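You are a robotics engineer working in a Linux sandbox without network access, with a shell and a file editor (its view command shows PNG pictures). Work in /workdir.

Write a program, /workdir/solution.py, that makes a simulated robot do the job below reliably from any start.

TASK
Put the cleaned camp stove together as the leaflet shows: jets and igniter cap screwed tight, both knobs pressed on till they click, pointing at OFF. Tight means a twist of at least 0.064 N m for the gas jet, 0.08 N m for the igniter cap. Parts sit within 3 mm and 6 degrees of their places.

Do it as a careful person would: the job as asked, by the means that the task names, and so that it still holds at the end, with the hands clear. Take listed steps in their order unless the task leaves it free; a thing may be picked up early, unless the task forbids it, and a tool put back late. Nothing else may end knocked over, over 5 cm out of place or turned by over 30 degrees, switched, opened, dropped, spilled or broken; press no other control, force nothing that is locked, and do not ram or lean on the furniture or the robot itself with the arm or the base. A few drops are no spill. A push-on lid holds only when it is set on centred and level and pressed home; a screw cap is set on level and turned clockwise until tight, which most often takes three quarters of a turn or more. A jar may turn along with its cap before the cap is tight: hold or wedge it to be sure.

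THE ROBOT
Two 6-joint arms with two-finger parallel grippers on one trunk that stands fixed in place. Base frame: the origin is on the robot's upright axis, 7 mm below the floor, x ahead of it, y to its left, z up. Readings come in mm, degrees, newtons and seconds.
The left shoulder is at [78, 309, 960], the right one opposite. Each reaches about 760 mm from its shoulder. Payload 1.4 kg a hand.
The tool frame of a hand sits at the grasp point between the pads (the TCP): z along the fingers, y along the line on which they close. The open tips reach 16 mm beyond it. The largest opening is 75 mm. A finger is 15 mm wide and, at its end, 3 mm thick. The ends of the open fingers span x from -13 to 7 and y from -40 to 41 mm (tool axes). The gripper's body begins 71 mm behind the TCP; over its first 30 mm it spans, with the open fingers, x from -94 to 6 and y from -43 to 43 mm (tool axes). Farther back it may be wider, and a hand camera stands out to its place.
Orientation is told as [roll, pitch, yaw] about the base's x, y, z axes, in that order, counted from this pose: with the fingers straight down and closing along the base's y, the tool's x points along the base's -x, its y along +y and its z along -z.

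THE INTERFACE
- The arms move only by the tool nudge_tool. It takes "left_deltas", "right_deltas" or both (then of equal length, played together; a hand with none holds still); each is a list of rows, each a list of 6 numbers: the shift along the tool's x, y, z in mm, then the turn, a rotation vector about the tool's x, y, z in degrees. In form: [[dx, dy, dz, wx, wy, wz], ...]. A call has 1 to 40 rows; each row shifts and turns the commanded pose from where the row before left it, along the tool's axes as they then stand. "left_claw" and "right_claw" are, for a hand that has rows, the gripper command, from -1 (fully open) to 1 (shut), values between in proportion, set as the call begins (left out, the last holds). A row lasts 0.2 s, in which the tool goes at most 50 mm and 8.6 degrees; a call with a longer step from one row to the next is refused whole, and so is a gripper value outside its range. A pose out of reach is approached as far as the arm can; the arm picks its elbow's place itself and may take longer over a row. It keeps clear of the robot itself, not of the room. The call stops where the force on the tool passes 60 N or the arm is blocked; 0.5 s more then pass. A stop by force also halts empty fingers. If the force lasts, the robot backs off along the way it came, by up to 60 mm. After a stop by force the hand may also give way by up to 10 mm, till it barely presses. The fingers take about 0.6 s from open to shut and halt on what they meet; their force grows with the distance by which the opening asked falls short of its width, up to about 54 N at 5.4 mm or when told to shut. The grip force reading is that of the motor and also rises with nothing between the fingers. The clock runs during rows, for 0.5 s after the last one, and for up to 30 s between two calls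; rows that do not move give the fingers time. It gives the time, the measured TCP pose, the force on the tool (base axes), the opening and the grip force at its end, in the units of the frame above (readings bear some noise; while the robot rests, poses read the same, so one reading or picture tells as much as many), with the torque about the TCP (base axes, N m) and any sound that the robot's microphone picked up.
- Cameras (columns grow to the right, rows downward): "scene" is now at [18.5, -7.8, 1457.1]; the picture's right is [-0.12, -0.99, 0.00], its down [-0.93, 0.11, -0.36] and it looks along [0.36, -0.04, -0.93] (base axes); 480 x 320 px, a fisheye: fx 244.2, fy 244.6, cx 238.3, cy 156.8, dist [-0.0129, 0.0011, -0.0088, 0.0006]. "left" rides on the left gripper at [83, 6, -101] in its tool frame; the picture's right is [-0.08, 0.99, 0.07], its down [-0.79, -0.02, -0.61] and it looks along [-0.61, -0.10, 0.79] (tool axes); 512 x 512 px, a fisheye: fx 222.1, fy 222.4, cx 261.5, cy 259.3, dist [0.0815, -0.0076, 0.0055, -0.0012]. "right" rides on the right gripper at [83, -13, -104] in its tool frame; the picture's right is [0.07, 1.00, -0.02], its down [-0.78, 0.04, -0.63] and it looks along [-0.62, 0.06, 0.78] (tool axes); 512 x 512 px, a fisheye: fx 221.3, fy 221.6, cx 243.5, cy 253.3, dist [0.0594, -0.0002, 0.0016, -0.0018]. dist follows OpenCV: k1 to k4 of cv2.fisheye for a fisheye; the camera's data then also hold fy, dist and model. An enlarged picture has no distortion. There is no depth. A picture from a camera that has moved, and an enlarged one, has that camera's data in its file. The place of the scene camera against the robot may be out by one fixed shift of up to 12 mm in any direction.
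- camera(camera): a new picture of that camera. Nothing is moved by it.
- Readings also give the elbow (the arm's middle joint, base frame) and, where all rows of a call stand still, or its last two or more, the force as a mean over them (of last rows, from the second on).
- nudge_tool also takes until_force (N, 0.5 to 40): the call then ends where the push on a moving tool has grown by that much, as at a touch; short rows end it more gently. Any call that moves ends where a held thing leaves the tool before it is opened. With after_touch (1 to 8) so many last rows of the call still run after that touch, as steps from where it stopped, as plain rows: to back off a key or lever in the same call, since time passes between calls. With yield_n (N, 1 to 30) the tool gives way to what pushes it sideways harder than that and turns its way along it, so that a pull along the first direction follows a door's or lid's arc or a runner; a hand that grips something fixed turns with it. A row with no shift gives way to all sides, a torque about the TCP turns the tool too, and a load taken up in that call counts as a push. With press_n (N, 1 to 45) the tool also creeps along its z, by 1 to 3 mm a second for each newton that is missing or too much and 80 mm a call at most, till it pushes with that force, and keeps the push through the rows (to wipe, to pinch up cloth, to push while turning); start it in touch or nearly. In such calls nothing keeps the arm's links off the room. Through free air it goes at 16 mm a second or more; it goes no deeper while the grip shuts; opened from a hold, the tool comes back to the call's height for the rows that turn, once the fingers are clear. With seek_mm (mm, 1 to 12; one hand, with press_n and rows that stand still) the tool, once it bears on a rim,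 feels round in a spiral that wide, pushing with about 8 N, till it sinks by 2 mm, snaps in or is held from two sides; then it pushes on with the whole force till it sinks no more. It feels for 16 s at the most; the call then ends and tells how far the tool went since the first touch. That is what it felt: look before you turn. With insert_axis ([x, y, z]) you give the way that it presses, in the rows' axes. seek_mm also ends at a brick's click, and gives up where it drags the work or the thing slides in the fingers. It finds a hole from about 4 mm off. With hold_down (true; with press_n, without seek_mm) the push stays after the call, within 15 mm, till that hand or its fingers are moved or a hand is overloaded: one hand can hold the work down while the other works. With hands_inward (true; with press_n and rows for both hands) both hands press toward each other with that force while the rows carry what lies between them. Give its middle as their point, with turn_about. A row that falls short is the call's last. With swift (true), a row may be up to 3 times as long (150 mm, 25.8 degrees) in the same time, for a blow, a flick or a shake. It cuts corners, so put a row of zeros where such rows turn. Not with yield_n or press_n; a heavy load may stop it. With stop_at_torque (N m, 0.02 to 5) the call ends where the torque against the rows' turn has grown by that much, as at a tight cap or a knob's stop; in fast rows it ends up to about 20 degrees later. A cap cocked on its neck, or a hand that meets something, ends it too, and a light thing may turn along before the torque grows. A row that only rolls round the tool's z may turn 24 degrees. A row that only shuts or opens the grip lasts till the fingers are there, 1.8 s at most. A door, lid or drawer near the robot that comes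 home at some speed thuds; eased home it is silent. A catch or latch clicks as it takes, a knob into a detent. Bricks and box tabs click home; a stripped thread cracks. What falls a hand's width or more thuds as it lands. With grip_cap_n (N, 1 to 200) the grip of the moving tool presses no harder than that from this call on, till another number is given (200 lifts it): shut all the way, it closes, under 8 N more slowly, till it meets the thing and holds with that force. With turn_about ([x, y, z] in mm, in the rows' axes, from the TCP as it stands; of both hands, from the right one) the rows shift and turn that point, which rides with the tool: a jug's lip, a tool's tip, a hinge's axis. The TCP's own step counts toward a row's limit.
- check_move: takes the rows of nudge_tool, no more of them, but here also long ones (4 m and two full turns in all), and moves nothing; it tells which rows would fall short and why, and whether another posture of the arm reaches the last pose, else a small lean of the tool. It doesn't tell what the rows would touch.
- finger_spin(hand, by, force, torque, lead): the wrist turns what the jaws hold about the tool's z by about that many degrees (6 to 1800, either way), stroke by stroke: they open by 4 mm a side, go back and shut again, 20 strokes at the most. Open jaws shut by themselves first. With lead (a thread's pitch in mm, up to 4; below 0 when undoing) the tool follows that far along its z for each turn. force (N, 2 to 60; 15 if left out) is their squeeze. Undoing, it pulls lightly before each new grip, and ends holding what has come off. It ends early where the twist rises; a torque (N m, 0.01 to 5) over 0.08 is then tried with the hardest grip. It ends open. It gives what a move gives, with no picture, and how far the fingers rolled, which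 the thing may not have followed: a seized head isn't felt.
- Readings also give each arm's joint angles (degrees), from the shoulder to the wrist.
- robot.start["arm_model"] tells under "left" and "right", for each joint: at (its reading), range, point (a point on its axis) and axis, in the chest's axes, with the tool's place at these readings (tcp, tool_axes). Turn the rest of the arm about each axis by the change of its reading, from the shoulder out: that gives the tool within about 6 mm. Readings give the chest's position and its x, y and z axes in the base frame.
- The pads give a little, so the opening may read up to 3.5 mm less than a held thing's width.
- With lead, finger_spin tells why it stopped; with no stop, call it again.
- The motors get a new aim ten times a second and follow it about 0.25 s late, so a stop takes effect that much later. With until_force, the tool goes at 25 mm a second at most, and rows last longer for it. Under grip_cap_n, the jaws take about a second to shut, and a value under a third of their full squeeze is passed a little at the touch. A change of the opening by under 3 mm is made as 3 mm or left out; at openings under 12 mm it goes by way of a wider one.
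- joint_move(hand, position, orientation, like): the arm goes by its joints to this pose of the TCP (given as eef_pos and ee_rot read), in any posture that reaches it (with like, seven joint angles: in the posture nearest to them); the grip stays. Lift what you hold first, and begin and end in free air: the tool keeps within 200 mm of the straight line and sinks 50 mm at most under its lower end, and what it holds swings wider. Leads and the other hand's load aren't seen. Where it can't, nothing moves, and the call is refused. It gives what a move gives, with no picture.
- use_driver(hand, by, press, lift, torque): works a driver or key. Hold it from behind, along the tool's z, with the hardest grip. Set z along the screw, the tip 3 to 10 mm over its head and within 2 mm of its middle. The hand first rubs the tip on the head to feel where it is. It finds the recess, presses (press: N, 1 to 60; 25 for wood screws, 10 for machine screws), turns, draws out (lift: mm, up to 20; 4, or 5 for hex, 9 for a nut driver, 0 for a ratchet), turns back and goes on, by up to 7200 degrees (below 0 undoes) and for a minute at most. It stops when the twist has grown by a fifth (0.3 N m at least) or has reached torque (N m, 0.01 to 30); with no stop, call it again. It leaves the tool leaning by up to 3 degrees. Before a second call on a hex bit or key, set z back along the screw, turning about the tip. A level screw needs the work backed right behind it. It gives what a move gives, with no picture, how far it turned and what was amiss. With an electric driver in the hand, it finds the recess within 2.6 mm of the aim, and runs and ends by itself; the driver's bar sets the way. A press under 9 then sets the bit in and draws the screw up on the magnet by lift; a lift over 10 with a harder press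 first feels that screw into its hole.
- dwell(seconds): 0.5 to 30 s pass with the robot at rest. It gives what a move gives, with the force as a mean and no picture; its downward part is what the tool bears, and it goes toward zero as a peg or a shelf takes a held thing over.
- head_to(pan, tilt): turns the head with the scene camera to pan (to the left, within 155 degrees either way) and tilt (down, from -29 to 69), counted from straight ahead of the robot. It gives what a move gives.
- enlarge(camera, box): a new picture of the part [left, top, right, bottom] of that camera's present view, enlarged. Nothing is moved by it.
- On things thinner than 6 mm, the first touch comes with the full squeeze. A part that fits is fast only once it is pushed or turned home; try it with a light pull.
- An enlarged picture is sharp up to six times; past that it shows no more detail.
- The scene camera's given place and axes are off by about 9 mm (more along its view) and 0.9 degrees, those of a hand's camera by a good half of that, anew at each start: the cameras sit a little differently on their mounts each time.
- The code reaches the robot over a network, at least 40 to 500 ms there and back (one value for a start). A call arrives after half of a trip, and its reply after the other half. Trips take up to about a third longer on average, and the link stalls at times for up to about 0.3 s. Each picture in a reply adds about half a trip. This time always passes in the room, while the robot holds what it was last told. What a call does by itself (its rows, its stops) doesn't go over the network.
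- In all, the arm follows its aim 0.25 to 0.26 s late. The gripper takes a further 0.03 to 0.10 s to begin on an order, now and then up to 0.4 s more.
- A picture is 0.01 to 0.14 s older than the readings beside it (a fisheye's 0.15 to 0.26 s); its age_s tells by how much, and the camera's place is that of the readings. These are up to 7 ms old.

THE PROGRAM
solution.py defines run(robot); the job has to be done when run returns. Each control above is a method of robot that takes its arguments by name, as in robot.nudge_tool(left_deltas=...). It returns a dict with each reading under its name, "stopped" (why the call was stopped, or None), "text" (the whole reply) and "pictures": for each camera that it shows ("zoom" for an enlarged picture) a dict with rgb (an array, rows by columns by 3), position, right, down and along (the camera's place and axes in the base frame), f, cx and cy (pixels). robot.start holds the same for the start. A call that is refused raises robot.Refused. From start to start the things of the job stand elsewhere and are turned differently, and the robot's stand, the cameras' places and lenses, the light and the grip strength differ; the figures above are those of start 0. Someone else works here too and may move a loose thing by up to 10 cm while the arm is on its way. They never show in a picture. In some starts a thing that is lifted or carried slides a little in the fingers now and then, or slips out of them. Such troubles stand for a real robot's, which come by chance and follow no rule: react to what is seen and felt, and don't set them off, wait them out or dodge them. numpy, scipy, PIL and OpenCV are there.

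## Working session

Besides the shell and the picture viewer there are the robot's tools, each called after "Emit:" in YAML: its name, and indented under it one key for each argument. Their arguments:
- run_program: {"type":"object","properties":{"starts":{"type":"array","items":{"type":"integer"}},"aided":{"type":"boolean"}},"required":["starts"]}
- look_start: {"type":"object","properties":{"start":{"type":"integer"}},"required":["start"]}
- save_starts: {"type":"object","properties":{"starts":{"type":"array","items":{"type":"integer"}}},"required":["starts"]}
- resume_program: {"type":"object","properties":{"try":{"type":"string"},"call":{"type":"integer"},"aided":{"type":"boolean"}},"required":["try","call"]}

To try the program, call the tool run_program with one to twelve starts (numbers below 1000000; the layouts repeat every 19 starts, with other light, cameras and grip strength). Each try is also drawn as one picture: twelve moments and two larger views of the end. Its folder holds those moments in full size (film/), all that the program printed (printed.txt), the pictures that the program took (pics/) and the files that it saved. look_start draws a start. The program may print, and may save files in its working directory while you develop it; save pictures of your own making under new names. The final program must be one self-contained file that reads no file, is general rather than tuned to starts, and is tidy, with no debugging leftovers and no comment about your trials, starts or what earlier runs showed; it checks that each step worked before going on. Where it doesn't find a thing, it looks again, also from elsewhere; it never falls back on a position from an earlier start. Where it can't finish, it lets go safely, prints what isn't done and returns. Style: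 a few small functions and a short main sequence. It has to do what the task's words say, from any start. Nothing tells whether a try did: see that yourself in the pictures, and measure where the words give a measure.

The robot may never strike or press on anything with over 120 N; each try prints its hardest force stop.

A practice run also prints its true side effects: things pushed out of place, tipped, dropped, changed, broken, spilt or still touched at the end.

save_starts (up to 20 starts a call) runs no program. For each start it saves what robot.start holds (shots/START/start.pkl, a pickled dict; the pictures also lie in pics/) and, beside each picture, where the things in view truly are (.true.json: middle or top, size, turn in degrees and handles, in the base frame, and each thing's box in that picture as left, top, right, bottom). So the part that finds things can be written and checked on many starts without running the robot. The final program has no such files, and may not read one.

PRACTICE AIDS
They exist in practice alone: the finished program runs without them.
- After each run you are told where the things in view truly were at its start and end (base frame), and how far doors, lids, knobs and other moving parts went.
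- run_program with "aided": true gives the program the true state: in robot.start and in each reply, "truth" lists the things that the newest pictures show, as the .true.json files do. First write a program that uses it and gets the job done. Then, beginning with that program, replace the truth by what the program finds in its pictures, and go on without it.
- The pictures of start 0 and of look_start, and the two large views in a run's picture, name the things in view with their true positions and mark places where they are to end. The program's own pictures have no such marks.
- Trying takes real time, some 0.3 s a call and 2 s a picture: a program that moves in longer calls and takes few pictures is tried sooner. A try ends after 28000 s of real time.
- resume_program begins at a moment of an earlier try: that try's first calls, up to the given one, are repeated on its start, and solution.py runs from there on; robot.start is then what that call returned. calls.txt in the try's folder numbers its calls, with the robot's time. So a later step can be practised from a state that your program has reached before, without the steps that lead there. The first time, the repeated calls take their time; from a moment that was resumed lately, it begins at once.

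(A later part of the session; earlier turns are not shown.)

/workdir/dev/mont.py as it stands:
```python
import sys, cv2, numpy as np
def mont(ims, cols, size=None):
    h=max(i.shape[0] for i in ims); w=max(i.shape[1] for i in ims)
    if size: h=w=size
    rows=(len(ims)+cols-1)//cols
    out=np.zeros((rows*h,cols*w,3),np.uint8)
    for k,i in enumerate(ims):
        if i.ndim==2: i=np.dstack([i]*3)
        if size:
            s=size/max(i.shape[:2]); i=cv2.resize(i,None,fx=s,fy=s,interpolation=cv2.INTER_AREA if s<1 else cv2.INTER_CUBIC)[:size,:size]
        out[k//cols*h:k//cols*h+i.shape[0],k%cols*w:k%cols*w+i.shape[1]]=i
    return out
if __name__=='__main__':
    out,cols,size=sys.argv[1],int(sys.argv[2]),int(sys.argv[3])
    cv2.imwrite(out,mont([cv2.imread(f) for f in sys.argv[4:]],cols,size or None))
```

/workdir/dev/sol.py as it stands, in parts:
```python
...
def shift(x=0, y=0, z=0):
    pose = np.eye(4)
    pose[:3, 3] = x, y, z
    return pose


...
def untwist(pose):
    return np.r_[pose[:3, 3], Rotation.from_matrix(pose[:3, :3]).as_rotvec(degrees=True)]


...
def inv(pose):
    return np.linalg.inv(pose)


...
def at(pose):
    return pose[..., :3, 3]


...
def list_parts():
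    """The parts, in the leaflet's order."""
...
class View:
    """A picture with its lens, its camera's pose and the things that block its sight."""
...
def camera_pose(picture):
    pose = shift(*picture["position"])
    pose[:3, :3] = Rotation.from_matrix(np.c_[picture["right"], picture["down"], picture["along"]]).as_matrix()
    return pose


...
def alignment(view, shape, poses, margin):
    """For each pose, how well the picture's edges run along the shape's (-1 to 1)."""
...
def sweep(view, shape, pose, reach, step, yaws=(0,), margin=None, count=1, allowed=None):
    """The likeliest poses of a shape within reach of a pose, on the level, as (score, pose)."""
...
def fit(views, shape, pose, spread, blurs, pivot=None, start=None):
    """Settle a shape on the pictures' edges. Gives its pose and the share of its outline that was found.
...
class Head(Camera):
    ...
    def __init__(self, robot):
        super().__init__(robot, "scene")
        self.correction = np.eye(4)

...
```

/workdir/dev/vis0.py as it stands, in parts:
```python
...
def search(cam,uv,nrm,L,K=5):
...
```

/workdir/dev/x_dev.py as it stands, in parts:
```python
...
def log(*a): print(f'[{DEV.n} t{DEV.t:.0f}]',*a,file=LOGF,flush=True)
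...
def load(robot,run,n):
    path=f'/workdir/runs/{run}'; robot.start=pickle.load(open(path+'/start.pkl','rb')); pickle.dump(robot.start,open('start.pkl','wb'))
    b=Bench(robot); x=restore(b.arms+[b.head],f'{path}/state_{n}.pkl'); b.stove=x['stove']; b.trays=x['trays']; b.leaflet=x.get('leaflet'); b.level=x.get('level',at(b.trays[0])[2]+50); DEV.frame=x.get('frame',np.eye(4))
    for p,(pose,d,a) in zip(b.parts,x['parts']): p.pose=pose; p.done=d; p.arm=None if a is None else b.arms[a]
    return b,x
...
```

View /workdir/runs/049_start228/film.png

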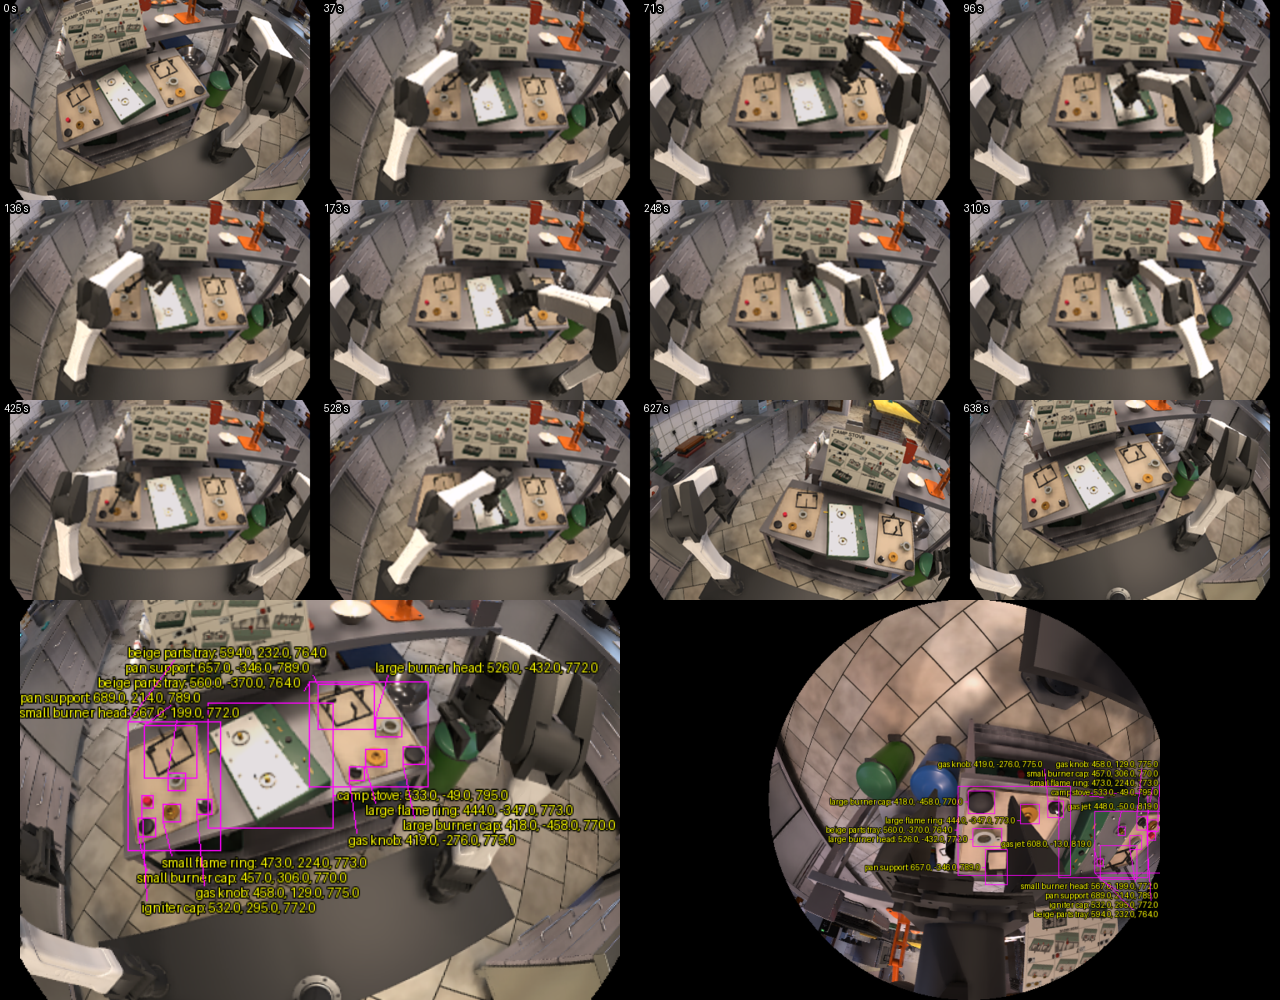

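```bash
cd /workdir && ls runs/049_start228/pics | grep png | sed -n '1,400p' | tail -45 | tr '\n' ' '; python3 dev/mont.py /tmp/m.png 3 500 runs/049_start228/pics/{434,444,450}_zoom.png; sed -n 1,150p src/b_shapes.py; sed -n 1,200p dev/x_dev.py
```

```text
379_left.png 380_zoom.png 386_left.png 387_zoom.png 400_left.png 401_zoom.png 407_left.png 408_zoom.png 415_left.png 416_zoom.png 421_zoom.png 422_zoom.png 427_scene.png 428_zoom.png 429_zoom.png 430_zoom.png 431_zoom.png 432_zoom.png 433_zoom.png 434_zoom.png 435_zoom.png 436_zoom.png 437_zoom.png 438_zoom.png 439_zoom.png 440_zoom.png 441_zoom.png 442_zoom.png 443_zoom.png 444_zoom.png 446_scene.png 447_zoom.png 448_zoom.png 449_zoom.png 450_zoom.png 452_scene.png 453_zoom.png 454_zoom.png 455_zoom.png 456_zoom.png 458_scene.png 459_zoom.png 460_zoom.png 461_zoom.png 462_zoom.png # ------------------------------------------------------------------ shapes

# Weights on log RGB that give more on a thing than beside it. Pale things are told by their edges alone.
BLACK, BRASS, PALE = (-0.7, -0.7, -0.7), (2.0, 2.0, -4.0), None
RED, GREEN = (2.5, -2.5, 0.0), (-4.0, 5.0, -1.0)


class Shape:
    """A rigid thing as a camera sees it: edges to look for, solids that hide them.

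    An edge sample is a point, a direction and a radius. With a radius the edge
    is round, and its outline lies that far beside the point.
    """

    def __init__(self, tint, pitch=2.0):
        self.tint, self.pitch = tint, pitch
        self.edges = np.zeros((0, 7))
        self.solids = []

    def _add(self, points, direction, radius=0):
        for side in {radius, -radius}:
            rows = np.c_[points, np.broadcast_to(direction, points.shape), np.full(len(points), side)]
            self.edges = np.r_[self.edges, rows]

    def _spaced(self, length, least):
        count = max(least, int(length / self.pitch))
        return (np.arange(count) + 0.5) / count

    def line(self, a, b, radius=0):
        step = np.subtract(b, a)
        self._add(a + np.outer(self._spaced(norm(step), 2), step), unit(step), radius)

    def loop(self, corners, radius=0):
        for a, b in zip(corners, np.roll(corners, -1, axis=0)):
            self.line(a, b, radius)
        return self

    def solid(self, corners, section=None):
        planes = np.unique(ConvexHull(corners).equations.round(5), axis=0)
        self.solids.append((planes, section))

    def prism(self, low, high):
        """A convex body between two loops of corners."""
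        self.loop(low)
        self.loop(high)
        for a, b in zip(low, high):
            self.line(a, b)
        self.solid(np.r_[low, high])
        return self

    def block(self, low, high, radius=0, yaw=0):
        """A box between two corners, with edges rounded by the radius."""
        (x0, y0, z0), (x1, y1, z1) = np.add(low, radius), np.subtract(high, radius)
        low, high = (apply(spin(yaw), [(x0, y0, z), (x1, y0, z), (x1, y1, z), (x0, y1, z)]) for z in (z0, z1))
        self.loop(low, radius)
        self.loop(high, radius)
        for a, b in zip(low, high):
            self.line(a, b, radius)
        ball = radius * unit(np.array(list(product((-1, 0, 1), repeat=3))))
        self.solid((np.r_[low, high][:, None] + ball).reshape(-1, 3))
        return self

    def turned(self, profile, x=0, y=0):
        """An upright body of revolution with a section of (radius, height) corners."""
        for r, z in profile:
            if r:
                a = 2 * np.pi * self._spaced(2 * np.pi * r, 10)
                self._add(np.c_[x + r * np.cos(a), y + r * np.sin(a), z + 0 * a], np.c_[-np.sin(a), np.cos(a), 0 * a])
        for (r0, z0), (r1, z1) in zip(profile, profile[1:]):
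            if r0 == r1 and z1 > z0:
                self.line((x, y, z0), (x, y, z1), r0)
        (_, z0), (r, z1) = np.min(profile, axis=0), np.max(profile, axis=0)
        section = np.zeros((int(20 * (z1 - z0)) + 2, int(30 * r)), np.uint8)
        cv2.fillPoly(section, [np.int32(np.round(20 * np.subtract(profile, (0, z0))))], 1)
        section = cv2.erode(section, np.ones((5, 5))) > 0
        self.solid(list(product((x - r, x + r), (y - r, y + r), (z0, z1))), (section, (x, y, z0)))
        return self

    def ignore_below(self, height):
        self.edges = self.edges[self.edges[:, 2] > height]
        return self

    def mirrored(self, height):
        """The shape with its top where its underside was."""
        other = Shape(self.tint)
        other.edges = self.edges * (1, 1, -1, 1, 1, -1, 1) + (0, 0, height, 0, 0, 0, 0)
        for planes, (table, (x, y, z)) in self.solids:
            planes = planes * (1, 1, -1, 1) + np.outer(planes[:, 2], (0, 0, 0, height))
            other.solids.append((planes, (table[::-1], (x, y, height - z - (len(table) - 1) / 20))))
        return other

    def hides(self, points, eye, behind=0.0):
        """Which lines of sight meet a solid, from so far behind their point on."""
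        length, way = norm(eye - points, axis=1), unit(eye - points)
        hidden = np.zeros(len(points), bool)
        for planes, section in self.solids:
            rate = way @ planes[:, :3].T + 1e-9
            cross = -(points @ planes[:, :3].T + planes[:, 3] + 0.1) / rate
            enter = np.maximum(np.where(rate < 0, cross, -np.inf).max(axis=1), -behind)
            leave = np.minimum(np.where(rate > 0, cross, np.inf).min(axis=1), length)
            met = np.flatnonzero(enter < leave)
            if section:
                table, foot = section
                steps = np.linspace(enter[met], leave[met], 24)
                x, y, z = (20 * (points[met] - foot + steps[..., None] * way[met])).T
                met = met[table[z.astype(int), np.hypot(x, y).astype(int)].any(axis=1)]
            hidden[met] = True
        return hidden

    def outline(self, eye):
        """Points and directions of the edges that can be seen from the eye."""
        points, ways, radii = self.edges[:, :3], self.edges[:, 3:6], self.edges[:, 6]
        aside = np.cross(ways, points - eye)
        points = points + radii[:, None] * unit(aside + radii[:, None] * unit(np.cross(ways, aside)))
        seen = ~self.hides(points, eye, 2.0 * (radii != 0))
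        return points[seen], ways[seen]

    @cached_property
    def skin(self):
        """Points on the surface, to keep clear of."""
        points, ways, radii = self.edges[:, :3], self.edges[:, 3:6], self.edges[:, 6:]
        return np.unique(np.concatenate([points + radii * np.cross(ways, axis) for axis in np.eye(3)]), axis=0)

    @cached_property
    def bounds(self):
        return self.skin.min(axis=0), self.skin.max(axis=0)

    def overlaps(self, points):
        """Whether the box round the points meets the box round the shape."""
        return (self.bounds[0] < points.max(axis=0)).all() and (points.min(axis=0) < self.bounds[1]).all()

    def distance(self, points):
        """How far the nearest of the points stays outside the solids."""
        return min((points @ planes[:, :3].T + planes[:, 3]).max(axis=1).min() for planes, _ in self.solids)


# The stove's frame lies on its steel plate between the burners: x to the large burner, y to the back.
BURNER_X, PANEL_Y, PEG = 82.0, -106.0, 54.2
TABLE_Z, TRAY_Z, LEAFLET_Z = -50.0, -45.3, 98.0
BURNERS = {  # x, radius of the parts, of the well's bore and of the head's bore, offset of the electrode
    "small": (-BURNER_X, 23.5, 17.5, 12.5, 22.5),
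    "large": (BURNER_X, 29.0, 21.5, 16.5, 26.3),
}


def pin(radius, height, chamfer):
    return [(0, 0), (radius, 0), (radius, height - chamfer), (radius - chamfer, height), (0, height)]


def stove_shape():
# ---- development harness
import pickle,sys,os,time,json
np.set_printoptions(precision=2,suppress=True,linewidth=200)
LOGF=open('log.txt','w'); os.makedirs('dbg',exist_ok=True)
def log(*a): print(f'[{DEV.n} t{DEV.t:.0f}]',*a,file=LOGF,flush=True)
class DEV: n=0; t=0; k=0; truth={}; robot=None; depth=0; frame=np.eye(4); sc=[]
class Spy:
    def __init__(s,robot): s.r=robot; s.start=robot.start; s.Refused=robot.Refused; DEV.robot=s
    def __getattr__(s,name):
        f=getattr(s.r,name)
        def g(**kw):
            try: r=f(**kw)
            except s.Refused as e: log('REFUSED',name,str(e)[:300]); raise
            DEV.n+=1; DEV.t=r.get('time_s',DEV.t)
            if r.get('truth'): DEV.truth=r['truth']
            if name in('camera','enlarge') and (r.get('heard') or 'heard' in r['text']): log('  TEXT',name,'HEARD',r.get('heard'))
            if name not in('camera','enlarge'):
                extra=[l for l in r['text'].split('\n') if l and not l.startswith(('time_s','left_','right_','chest','head pan','left joints','right joints','stops so far'))]
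                if extra: log('  TEXT',name,' / '.join(extra)[:400])
            return r
        return g
def true_pose(t):
    n=t['name']; P=shift(t['centre'][0],t['centre'][1],t['foot_top_z'][0])@spin(t['yaw'])
    if n=='camp stove': return P@shift(0,18.3,50)
    if 'head' in n: return P@shift(-3.5,-3.5,0)
    return P
def truth(name,near=None):
    c=[t for t in DEV.truth if t['name'].endswith(name)]
    return true_pose(min(c,key=lambda t:0 if near is None else norm(at(true_pose(t))-near))) if c else None
def draw(view,items,col=(255,0,255)):
    img=np.uint8(np.clip(view.rgb,0,255))[...,::-1].copy()
    for shape,pose in items:
        p,w=shape.outline(apply(inv(pose),at(view.pose))); P=apply(pose,p); W=w@pose[:3,:3].T
        ok=view.covers(view.project(P))&~view.blocked(P); P,W=P[ok],W[ok]
        uv=view.project(P); t=unit(view.project(P+.05*W)-uv)*1.0
        for u,d in zip(uv,t): cv2.line(img,tuple(np.round((u-d)*16).astype(int)),tuple(np.round((u+d)*16).astype(int)),col,1,cv2.LINE_AA,4)
    return img
def spied(f):
    def g(views,shape,pose,*a,**k):
        DEV.depth+=1
        try: P,sc=f(views,shape,pose,*a,**k)
        finally: DEV.depth-=1
        if not DEV.depth:
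            DEV.k+=1; DEV.sc.append(sc); who=sys._getframe(1).f_code.co_name
            log(f'  fit#{DEV.k}',who,f'{sc:.2f}',untwist(about(-at(pose),P@inv(pose))))
            for i,v in enumerate(views):
                im=draw(v,[(shape,P)]); cv2.putText(im,f'{DEV.k} c{DEV.n} {who} {sc:.2f}',(4,16),0,.55,(0,255,255),2); cv2.imwrite(f'dbg/{DEV.k:04d}_{i}.jpg',im)
        return P,sc
    return g
fit=spied(fit); hunt=spied(hunt)
def plain(o): return {k:v for k,v in vars(o).items() if isinstance(v,(np.ndarray,float,int,bool,dict)) or v is None}
def dump(objs,**extra): pickle.dump(([plain(o) for o in objs],extra),open(f'state_{DEV.n}.pkl','wb')); log('STATE',DEV.n)
def restore(objs,path):
    d,extra=pickle.load(open(path,'rb')); DEV.n=int(path.split('_')[-1][:-4])
    for o,x in zip(objs,d): vars(o).update(x)
    return extra
def error(part,pose):
    pose=DEV.frame@pose; T=truth(part.kind,at(pose))
    if T is None: return None
    e=np.r_[at(pose)-at(T),wrap(yaw_of(pose)-yaw_of(T),part.period) if part.period else 0,tilt_of(pose)]
    return e.round(1)
def save(bench,**extra): dump(bench.arms+[bench.head],stove=bench.stove,trays=bench.trays,leaflet=bench.leaflet,level=bench.level,frame=DEV.frame,parts=[(p.pose,p.done,p.arm and bench.arms.index(p.arm)) for p in bench.parts],**extra)
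def load(robot,run,n):
    path=f'/workdir/runs/{run}'; robot.start=pickle.load(open(path+'/start.pkl','rb')); pickle.dump(robot.start,open('start.pkl','wb'))
    b=Bench(robot); x=restore(b.arms+[b.head],f'{path}/state_{n}.pkl'); b.stove=x['stove']; b.trays=x['trays']; b.leaflet=x.get('leaflet'); b.level=x.get('level',at(b.trays[0])[2]+50); DEV.frame=x.get('frame',np.eye(4))
    for p,(pose,d,a) in zip(b.parts,x['parts']): p.pose=pose; p.done=d; p.arm=None if a is None else b.arms[a]
    return b,x
def anchor(stove):
    T=truth('camp stove')
    if T is not None: DEV.frame=T@inv(stove); return 'ANCHOR',untwist(inv(stove)@T)
def quiet(f):
    def g(*a,**k):
        DEV.depth+=1
        try: return f(*a,**k)
        finally: DEV.depth-=1
    return g
spot=quiet(spot)
def rel(b,p,turn=np.eye(4)):
    T=truth(p.kind,at(p.pose)); S=truth('camp stove')
    g=untwist(inv(b.stove@p.home)@p.pose@inv(turn))
    return f'gap {g.round(1)} true {untwist(inv(S@p.home)@T).round(1)[[0,1,2,5]] if T is not None and S is not None else None} sc {np.array(DEV.sc[-2:])}'
def ft(a): return f"F {a.reading('force')} M {a.reading('moment')} lag {(a.sent-a.read).round(2)} open {a.opening} ff {a.reading('finger_force')}"
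PROBE=False
def probe(b,p,stroke):
    a=p.arm; H=levelled(a.forward(stroke[0])@FINGERS_DOWN); s=f'yaw {yaw_of(H):.0f} off {apply(inv(H),at(a.pose)).round(1)} lag {(a.angles-stroke[0]).round(1)}'
    if PROBE:
        S,P=b.stove,p.pose; inspect(b,p,True); s+=f' part moved {((at(p.pose)-at(P))@H[:3,:3]).round(1)}'; b.stove,p.pose=S,P
    return s
```

View /tmp/m.png

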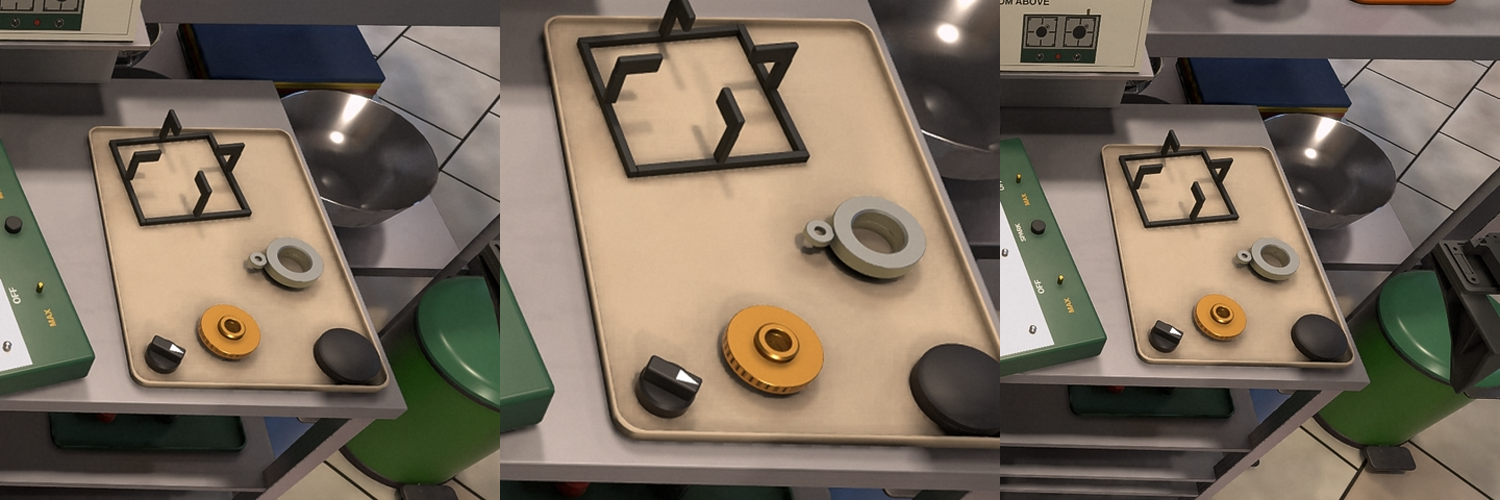

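```bash
cd /workdir && ls runs/049_start228/*.pkl dev/; cat dev/t_side.py | head -50; cat runs/049_start228/pics/434_zoom.json; cat dev/build.py
```

```text
runs/049_start228/start.pkl
runs/049_start228/state_113.pkl
runs/049_start228/state_278.pkl
runs/049_start228/state_373.pkl

dev/:
L
M
R
S
S2
T
__pycache__
ba.py
build.py
final.py
held.pkl
insp.pkl
lib0.py
mont.py
parts0.py
replay.py
sol.py
src_045
stoveviews.pkl
sub.py
t_b.py
t_bias.py
t_cal.py
t_cal2.py
t_cal3.py
t_col.py
t_data.py
t_data2.py
t_fing.py
t_hunt.py
t_id.py
t_insp.py
t_k.py
t_k2.py
t_knob.py
t_lay.py
t_mark.py
t_meet.py
t_ortho.py
t_parts.py
t_plan.py
t_press.py
t_prof.py
t_r.py
t_refit.py
t_scene.py
t_side.py
t_sm.py
t_spot.py
t_spot2.py
t_sup.py
t_sv.py
t_sv2.py
t_sv3.py
t_sv4.py
t_sv5.py
t_sv6.py
t_tray.py
t_tray2.py
t_x.py
tools.py
vis0.py
x_a.py
x_b.py
x_c.py
x_dev.py
x_id.py
x_s.py
x_scene.py
import sys,glob,json,pickle,re,collections
from sol import *
from PIL import Image
from multiprocessing import Pool
def pic(f):
    d=json.load(open(f[:-4]+'.json')); d['rgb']=np.array(Image.open(f).convert('RGB')); return d
PARTS={p.name:p for p in list_parts()}
def one(run):
    calls=[int(l.split()[0]) for l in open(run+'/calls.txt') if 'enlarge' in l]
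    zs=sorted(glob.glob(run+'/pics/*zoom.png'),key=lambda f:int(f.split('/')[-1].split('_')[0])); out=[]; name=None
    for l in open(run+'/log.txt'):
        m=re.search(r'PLAN (.*?) (left|right)',l)
        if m: name=m[1]
        if name and 'trace_part' in l:
            part,name=PARTS[name],None
            if part.kind not in REVERSIBLE or float(l.split()[4])<.5: continue
            f=zs[calls.index(int(l[1:].split()[0]))]; p=pic(f); v=View(p,camera_pose(p)); h=p['rgb'].shape[0]/2; w=np.r_[(np.array(p['rgb'].shape[1::-1])/2-v.centre)/v.focal,1]; ray=v.pose[:3,:3]@unit(w); r=(1.6*part.radius+26)*p['f']/h*norm(w)**1.5
            P,sc=max((hunt([v],part.shape,shift(*at(v.pose)+ray*r*k-part.height/2*UP),(9,9,9,4,4,1),BLURS[1:]) for k in (.9,1,1.1,1.2)),key=lambda i:i[1])
            if sc<float(l.split()[4])-(.2 if 'head' in part.kind else .07): continue
            part.pose=P; orient(v,part); P=shift(*RANDOM.normal(size=3)*3)@part.pose
            e=[evidence(v,s,hunt([v],s,P,(7,7,7,2,2,5),BLURS[2:],tries=8)[0],.3) for s in part.sides]
            out.append((part.name,round(e[1]-e[0]),round(e[0]),f))
    return out
if __name__=='__main__':
    R=collections.defaultdict(list)
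    for o in Pool(6).map(one,sorted(glob.glob('/workdir/runs/04[245]_*'))):
        for r in o: R[r[0]].append(r[1:])
    for k,v in R.items(): v.sort(); print(k,len(v),'median',v[len(v)//2][:2],'top',[x[:2] for x in v[-5:]],v[-1][2][14:])
{"position": [44.3, -0.0, 1479.9], "right": [0.0001, -1.0, 0.0], "down": [-0.7883, -0.0001, -0.6153], "along": [0.6153, 0.0001, -0.7883], "f": 727.4, "cx": -106.3, "cy": 211.7, "age_s": 0.2}import glob,sys
def source(): return '\n\n'.join(open(f).read() for f in sorted(glob.glob('/workdir/src/*.py')))
if __name__=='__main__':
    s=source(); open('/workdir/dev/sol.py','w').write(s)
    for f in sys.argv[1:]: s+='\n\n'+open(f'/workdir/dev/{f}.py').read()
    open('/workdir/solution.py','w').write(s); compile(s,'solution.py','exec')
```

```bash
cd /workdir/dev && cat > t_head.py <<'E'
import sys,glob,json,pickle
from sol import *
from PIL import Image
np.set_printoptions(precision=2,suppress=True,linewidth=200)
def pic(f):
    d=json.load(open(f[:-4]+'.json')); d['rgb']=np.array(Image.open(f).convert('RGB')); return d
run='/workdir/runs/049_start228'
d,x=pickle.load(open(run+'/state_373.pkl','rb'))
C=d[2]['correction']; parts=list_parts(); part=[p for p in parts if p.name=='large burner head'][0]
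old=x['parts'][parts.index(part)][0]; T=shift(-2.6,-90.4)@old
for n in (434,450,456,462):
    p=pic(f'{run}/pics/{n}_zoom.png'); v=View(p,C@camera_pose(p))
    s,P=sweep(v,part.shape,T,3,1,range(-10,11,2),margin=2)[0]
    print(n,'at truth',round(s,2),untwist(inv(T)@P),round(fit([v],part.shape,P,(3,3,.1,.1,.1,5),(2,1.2,.8))[1],2))
    for off in product((0,1.3,2.6),repeat=2):
        r=sweep(v,part.shape,shift(*at(T)+(*off,0)),60,4,(0,),margin=2.5,count=2)
        print('   ',off,[(round(float(s),2),(at(P)-at(T))[:2]) for s,P in r])
p=pic(f'{run}/pics/434_zoom.png'); v=View(p,C@camera_pose(p))
L=np.arange(-8,8.1,1); poses=np.array([shift(*at(T)+(a,b,0)) for a in L for b in L]); print((100*alignment(v,part.shape,poses,2.5)).round().astype(int).reshape(17,17))
E
python3 t_head.py; cat t_spot2.py | head -60
```

```text
434 at truth 0.75 [ 0.64  0.76  0.    0.    0.   -2.  ] 0.66
    (0, 0) [(0.59, array([0., 0.])), (0.35, array([-24.,  12.]))]
    (0, 1.3) [(0.61, array([0. , 1.3])), (0.34, array([-24. ,  13.3]))]
    (0, 2.6) [(0.55, array([0. , 2.6])), (0.31, array([-24. ,  14.6]))]
    (1.3, 0) [(0.59, array([1.3, 0. ])), (0.35, array([-22.7,  12. ]))]
    (1.3, 1.3) [(0.59, array([1.3, 1.3])), (0.33, array([-22.7,  13.3]))]
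    (1.3, 2.6) [(0.53, array([1.3, 2.6])), (0.32, array([-22.7,  10.6]))]
    (2.6, 0) [(0.51, array([-1.4,  0. ])), (0.29, array([-21.4,  12. ]))]
    (2.6, 1.3) [(0.55, array([-1.4,  1.3])), (0.29, array([-21.4,  13.3]))]
    (2.6, 2.6) [(0.49, array([-1.4,  2.6])), (0.3, array([-25.4,  14.6]))]
450 at truth 0.74 [ 1.41  0.12  0.    0.    0.   -0.  ] 0.67
    (0, 0) [(0.58, array([0., 0.])), (0.32, array([-24.,  12.]))]
    (0, 1.3) [(0.59, array([0. , 1.3])), (0.32, array([-24. ,  13.3]))]
    (0, 2.6) [(0.55, array([0. , 2.6])), (0.3, array([-24. ,  10.6]))]
    (1.3, 0) [(0.6, array([1.3, 0. ])), (0.35, array([-22.7,  12. ]))]
    (1.3, 1.3) [(0.59, array([1.3, 1.3])), (0.33, array([-22.7,  13.3]))]
    (1.3, 2.6) [(0.55, array([1.3, 2.6])), (0.32, array([-22.7,  10.6]))]
    (2.6, 0) [(0.55, array([2.6, 0. ])), (0.33, array([-21.4,  12. ]))]
    (2.6, 1.3) [(0.55, array([2.6, 1.3])), (0.31, array([-21.4,  13.3]))]
    (2.6, 2.6) [(0.5, array([2.6, 2.6])), (0.32, array([-21.4,  10.6]))]
456 at truth 0.61 [-3.46 -1.    0.    0.    0.   -0.  ] 0.68
    (0, 0) [(0.49, array([-4., -4.])), (0.28, array([-24.,   8.]))]
    (0, 1.3) [(0.49, array([-4. , -2.7])), (0.27, array([-24. ,   5.3]))]
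    (0, 2.6) [(0.46, array([-4. , -1.4])), (0.28, array([-24. ,   6.6]))]
    (1.3, 0) [(0.49, array([-2.7, -4. ])), (0.27, array([-26.7,   8. ]))]
    (1.3, 1.3) [(0.52, array([-2.7, -2.7])), (0.27, array([-26.7,   9.3]))]
    (1.3, 2.6) [(0.48, array([-2.7, -1.4])), (0.27, array([-26.7,   6.6]))]
    (2.6, 0) [(0.5, array([-1.4, -4. ])), (0.3, array([-25.4,   8. ]))]
    (2.6, 1.3) [(0.47, array([-1.4, -2.7])), (0.28, array([-25.4,   9.3]))]
    (2.6, 2.6) [(0.46, array([-5.4, -1.4])), (0.29, array([-25.4,   6.6]))]
462 at truth 0.59 [ 4.23  0.36  0.    0.    0.   -4.  ] 0.66
    (0, 0) [(0.58, array([4., 4.])), (0.32, array([-20.,  16.]))]
    (0, 1.3) [(0.59, array([4. , 5.3])), (0.31, array([-20. ,  13.3]))]
    (0, 2.6) [(0.53, array([4. , 6.6])), (0.31, array([-20. ,  14.6]))]
    (1.3, 0) [(0.6, array([5.3, 4. ])), (0.34, array([-18.7,  16. ]))]
    (1.3, 1.3) [(0.6, array([5.3, 5.3])), (0.33, array([-18.7,  17.3]))]
    (1.3, 2.6) [(0.56, array([5.3, 6.6])), (0.33, array([-18.7,  14.6]))]
    (2.6, 0) [(0.56, array([6.6, 4. ])), (0.35, array([-13.4,  12. ]))]
    (2.6, 1.3) [(0.58, array([6.6, 5.3])), (0.33, array([-13.4,  13.3]))]
    (2.6, 2.6) [(0.52, array([6.6, 6.6])), (0.33, array([-13.4,  10.6]))]
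[[18 21 23 24 25 25 24 24 24 24 24 26 27 28 28 27 28]
 [19 20 21 21 21 21 22 22 23 24 25 25 26 25 26 26 27]
 [18 18 18 18 19 19 21 22 23 25 27 26 25 24 23 24 26]
 [17 16 16 16 18 19 21 23 26 29 30 29 27 24 21 20 22]
 [16 15 15 16 18 20 22 26 31 34 35 33 29 23 19 17 17]
 [15 14 14 16 19 22 26 32 38 42 42 39 31 24 19 15 14]
 [14 13 14 16 20 25 31 39 46 51 51 45 35 26 20 15 13]
 [15 13 14 16 20 26 35 45 54 59 57 50 39 29 21 16 13]
 [15 14 15 17 21 27 37 49 59 63 61 54 43 32 23 18 15]
 [16 15 15 17 21 28 39 51 59 63 61 53 43 32 24 19 15]
 [17 16 16 17 21 29 38 48 55 58 56 49 39 30 23 18 15]
 [17 16 16 17 22 27 34 41 47 49 46 40 33 27 22 18 15]
 [17 16 16 18 20 24 28 33 37 38 35 31 27 24 20 17 14]
 [19 18 18 18 18 21 24 27 28 28 27 24 22 21 18 16 14]
 [21 21 20 19 18 19 20 21 21 21 20 20 19 18 16 15 15]
 [23 24 23 21 20 19 18 17 17 16 17 17 17 16 15 15 17]
 [25 25 25 23 21 19 17 15 14 14 14 15 16 16 16 17 19]]
import tools
from tools import *
import sys
for tools.EPS,tools.BL,tools.RIM in eval(sys.argv[1]):
  out=[]
  for f in sorted(glob.glob('/workdir/runs/*/scene2.pkl')):
    d=pickle.load(open(f,'rb')); b=Bench(fake(0)); b.stove=d['stove']; b.trays=d['trays']
    T=[t for t in d['truth'] if t['name']=='camp stove'][0]; M=b.stove@inv(true_pose(T))
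    views=[View(p,d['corr']@camera_pose(p)) for p in d['P'][-2:]]; t0=time.time()
    tr=list(d['truth'])
    for part in b.parts:
        c=[t for t in tr if t['name'] in(part.kind,part.name)]
        if c and part.kind not in('burner head','gas jet'): part.pose=M@true_pose(c[0]); tr.remove(c[0])
    for part in sorted([p for p in b.parts if 'head' in p.kind],key=lambda part:-part.radius):
        C=[]; tools.log=lambda *a:C.append(a[1:])
        sc,pose=max((spot(b,v,part,t@shift(0,0,TRAY_Z-TABLE_Z),172) for v,t in zip(views,b.trays)),key=lambda i:i[0])
        T=[M@true_pose(t) for t in d['truth'] if t['name']==part.name][0]
        dist=lambda P:norm(at(P)-at(T))
        ye=wrap(yaw_of(pose)-yaw_of(T)); part.pose=T
        bad=np.max([c[:3] for c in C if dist(c[3])>12],axis=0); good=[c[:3] for c in C if dist(c[3])<12] or [(0,0,0)]
        out.append(np.r_[good[0],bad,abs(ye)])
  out=np.array(out); print(tools.EPS,tools.BL,tools.RIM,'good min',out[:,:3].min(0),'mean',out[:,:3].mean(0),'bad max',out[:,3:6].max(0),'yaw',out[:,6].max(),flush=True)
```

```bash
cd /workdir/dev && cat > t_head2.py <<'E'
exec(open('t_head.py').read().split('for n in')[0])
p=pic(f'{run}/pics/434_zoom.png'); v=View(p,C@camera_pose(p))
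for sh in part.sides:
    s,P=sweep(v,sh,T,6,1,range(-20,21,10),margin=2)[0]
    P,o=fit([v],sh,P,(3,3,.1,.1,.1,5),(2,1.2,.8)); print(round(s+o,2),untwist(inv(T)@P))
E
python3 t_head2.py; cd ..; grep "side " runs/049*/log.txt | sed 's/runs.049_//; s/.log.txt.*side//' | tr -d '[],' | awk '{print $6-$5,$0}' | sort -n | tail -14
```

```text
1.4 [1.1  0.56 0.   0.01 0.   0.12]
1.03 [ 0.06  1.86 -0.    0.02  0.01 -6.04]
-20 start243 small flame ring 59 39
-19 start230 small burner cap 38 19
-19 start232 large burner cap 26 7
-19 start232 small flame ring 64 45
-19 start282 small flame ring 58 39
-18 start233 small flame ring 61 43
-18 start240 small flame ring 58 40
-18 start243 small burner cap 39 21
-18 start243 small flame ring 72 54
-17 start229 small flame ring 52 35
-17 start237 small flame ring 64 47
-17 start263 small flame ring 46 29
-11 start228 large burner head -65 -76
-6 start240 large flame ring -42 -48
```

```bash
cd /workdir && grep -v "fit#" runs/049_start282/log.txt | awk -F'[][ ]' '$2>=305 && $2<=440' | cut -c1-190 | grep -v "again\|stage" | head -70
```

```text
[306 t488] held 57.1 [-1.1  3.2  3.2 -0.2  0.6] rose [-2.45  2.39 25.35]
[311 t502] PLAN large burner head right 3.6 3.6 [ 508. -255.  787.   -0.  -35.  -10.] HOME [563. -52. 834.   0. -35.  -6.]
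[314 t508] side large burner head [73, -30]
[318 t514] seen large burner head [-0.9  1.   0.9 -0.6  0.5] to go [-0.31 -2.71  2.85]
[320 t516] seen large burner head [-0.7 -1.5  0.5 -0.8  0.5] to go [-0.44 -2.76  0.32]
[322 t518] seen large burner head [-0.7 -1.5  0.6 -1.   0.5] to go [-0.13 -1.5  -1.71]
[325 t521] held 56.3 [-1.4  1.2  2.3 -3.4  1.5] rose [-7.59  2.18 22.47]
[329 t526] hover gap [-0.  -2.8 24.  -0.5  0.1 -0.3] true [-0.8 -3.9 24.   4. ] sc [0.63 0.62]
[332 t530] lowered gap [ 1.1 -0.2  5.3  0.3 -0.3 -0.6] true [ 0.4 -1.   5.   4. ] sc [0.59 0.68] F [-1.4 -0.2  6.2] M [-0.06  0.1  -0.2 ] lag [-0.23  2.11  1.    0.62 -1.16 -0.7 ] open 56.3 
[335 t536] hover gap [-1.3 -5.  15.5 -1.1 -0.1 -0.3] true [-1.9 -5.8 15.   4. ] sc [0.6  0.64]
[338 t544] lowered gap [-6.3  6.6  8.   1.9  0.8  0.6] true [-7.1  5.5  7.   5. ] sc [0.59 0.66] F [-1.6 -0.6  4.9] M [0.06 0.01 0.02] lag [-0.33  1.91  0.59  3.02 -0.32 -0.31] open 56.3 ff 
[341 t551] hover gap [ 1.4 -6.1 15.2 -0.7  0.1 -0.4] true [ 1. -7. 15.  4.] sc [0.61 0.63]
[344 t555] lowered gap [ 1.3 -0.8  6.1  0.2  0.  -0.4] true [ 0.4 -2.   6.   5. ] sc [0.6  0.66] F [-1.   2.   5.3] M [-0.06  0.02 -0.17] lag [-0.36  1.66  1.04  1.49 -0.69 -0.49] open 56.3 
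[347 t561] hover gap [ 3.6 -7.6 15.3 -1.3 -0.5  0.1] true [ 3.  -8.2 15.   5. ] sc [0.61 0.62]
[350 t565] lowered gap [ 1.1 -0.7  6.   0.5  0.2 -0.6] true [ 0.4 -2.   6.   5. ] sc [0.59 0.67] F [-0.5  0.   2.8] M [-0.05  0.01 -0.03] lag [-0.1   1.95  0.61  1.21 -0.9  -0.36] open 56.3 
[353 t571] hover gap [ 2.1 -6.3 16.5 -0.9 -0.6  0.4] true [ 1.1 -7.1 16.   5. ] sc [0.61 0.63]
[356 t575] lowered gap [ 1.  -0.5  5.7  0.4  0.  -1. ] true [ 0.4 -1.   6.   4. ] sc [0.6  0.66] F [-4.3 -1.7  4.7] M [-0.09 -0.01 -0.26] lag [-0.21  1.89  0.8   1.22 -1.29 -0.43] open 56.3 
[359 t578] hover gap [ 1.9 -5.3 16.9 -0.8 -0.1  0.2] true [ 1.1 -6.1 17.   5. ] sc [0.6  0.63]
[362 t581] lowered gap [ 1.1 -0.6  5.8  0.4  0.1 -0.6] true [ 0.4 -2.   6.   4. ] sc [0.6  0.67] F [1.7 0.4 3.9] M [-0.1  -0.01 -0.17] lag [-0.13  2.07  0.6   1.39 -1.05 -0.45] open 56.3 ff 
[365 t588] hover gap [-0.9 -5.2 17.7 -0.5 -0.1  0.6] true [-1.8 -5.9 18.   5. ] sc [0.61 0.63]
[368 t591] lowered gap [ 1.  -0.4  5.5  0.4 -0.3 -0.9] true [ 0.4 -1.   6.   4. ] sc [0.6  0.68] F [0.9 0.9 3.5] M [-0.08  0.06 -0.1 ] lag [-0.35  2.06  0.57  1.5  -1.42 -0.4 ] open 56.3 ff 
[371 t594] hover gap [ 0.  -4.8 16.4 -0.6 -0.1  0.5] true [-0.8 -5.9 16.   5. ] sc [0.6  0.62]
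[374 t601] lowered gap [ 0.9 -0.5  5.4  0.1 -0.1 -0.6] true [ 0.4 -1.   6.   4. ] sc [0.6  0.67] F [-3.2 -2.   4. ] M [-0.04 -0.04 -0.11] lag [-0.24  1.87  0.79  1.24 -1.   -0.25] open 56.3 
[377 t608] hover gap [ 0.4 -4.1 16.4 -0.7 -0.3 -0.3] true [-0.8 -4.9 16.   4. ] sc [0.6  0.63]
[380 t614] lowered gap [ 1.2 -0.7  5.8  0.4 -0.2 -0.6] true [ 0.4 -2.   6.   4. ] sc [0.59 0.66] F [-3.7 -0.3  3.6] M [-0.14  0.   -0.2 ] lag [-0.23  2.17  0.21  1.69 -1.31 -0.49] open 56.3 
[383 t621] hover gap [-1.6 -6.2 15.5 -0.9 -0.4  0.8] true [-1.9 -6.9 15.   5. ] sc [0.62 0.63]
[386 t624] lowered gap [-7.4  5.8  7.9  1.5  1.2  1.4] true [-8.1  4.6  7.   5. ] sc [0.6  0.67] F [-2.  -1.5  3. ] M [ 0.06 -0.02  0.04] lag [-0.42  1.83  0.79  2.82 -0.54 -0.08] open 56.3 
[387 t631] TROUBLE the large burner head does not drop into its place
[399 t649] stove [np.float64(0.24), np.float64(0.69)]
[415 t649] STATE 415
[415 t649] PLAN large burner head right 3.6 3.6 [ 511. -256.  787.    0.  -35.   -3.] HOME [562. -53. 833.   0. -35.  -6.]
[418 t665] side large burner head [71, -23]
[422 t670] seen large burner head [-0.7 -0.   0.8 -0.2  0.4] to go [-0.17 -2.1  -0.06]
[425 t674] held 56.3 [-1.1  1.1  2.2  0.   1.7] rose [-7.56  1.07 23.56]
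[429 t679] hover gap [ 1.1 -4.  22.1 -1.1 -0.2 -0.2] true [-0.1 -4.7 22.   0. ] sc [0.62 0.64]
[432 t683] lowered gap [-0.2  0.1  0.2  0.1 -0.   0.1] true [-0.8 -0.7  0.   1. ] sc [0.61 0.7 ] F [-4.1 -2.9  3.9] M [0.03 0.03 0.  ] lag [-0.15  1.57  0.74  1.24 -0.88 -0.25] open 56.3 ff 
[436 t687] LEFT large burner head gap [-0.6 -0.1 -0.1 -0.1  0.   0.4] true [-1.8 -0.6  0.   1. ] sc [0.63 0.69]
[436 t687] STATE 436
[436 t687] PLAN small burner head left 2.8 2.8 [482. 338. 788.   0. -25.  34.] HOME [552. 115. 835.  -0. -25. -36.]
[440 t698] side small burner head [58, -26]
```

```bash
cd /workdir && grep "fit#" runs/049_start282/log.txt | awk -F'[][ ]' '$2>=322 && $2<=336' | cut -c1-130; python3 - <<'E'
import re,subprocess
L=[l for l in open('/workdir/runs/049_start282/log.txt') if 'trace_part' in l and 322<=int(l[1:].split()[0])<=336]
fs=['/workdir/runs/049_start282/dbg/%04d_0.jpg'%int(re.search(r'fit#(\d+)',l)[1]) for l in L]
subprocess.run(['python3','/workdir/dev/mont.py','/tmp/m.png','3','500']+fs[:6])
E
```

```text
[322 t518]   fit#128 trace_part 0.60 [-0.01  0.    0.05 -0.44  0.12 -0.2 ]
[325 t521]   fit#129 trace_part 0.63 [ 0.3   1.72  0.09  0.16 -0.03 -2.59]
[329 t526]   fit#130 attempt 0.63 [-0.88  1.6  -0.58 -0.15 -0.22 -0.06]
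[329 t526]   fit#131 trace_part 0.62 [-0.06  0.2  -0.12  0.   -0.09 -0.42]
[332 t530]   fit#132 attempt 0.59 [-0.88  0.01 -1.56 -0.14  0.03  0.13]
[332 t530]   fit#133 attempt 0.59 [-0.88  0.02 -1.56 -0.15  0.03  0.13]
[332 t530]   fit#134 attempt 0.59 [-0.01  0.    0.01 -0.14  0.04  0.  ]
[332 t530]   fit#135 trace_part 0.68 [-0.46  0.18 -0.16  0.04  0.13 -0.16]
[335 t536]   fit#136 attempt 0.59 [ 1.48 -0.95  1.85 -0.17 -0.13 -0.21]
[335 t536]   fit#137 attempt 0.59 [ 1.49 -0.95  1.85 -0.17 -0.13 -0.22]
[335 t536]   fit#138 attempt 0.60 [-0.01  0.    0.   -0.17 -0.13  0.  ]
[335 t536]   fit#139 trace_part 0.64 [-0.19  0.43 -0.36 -0.01 -0.02 -0.35]
```

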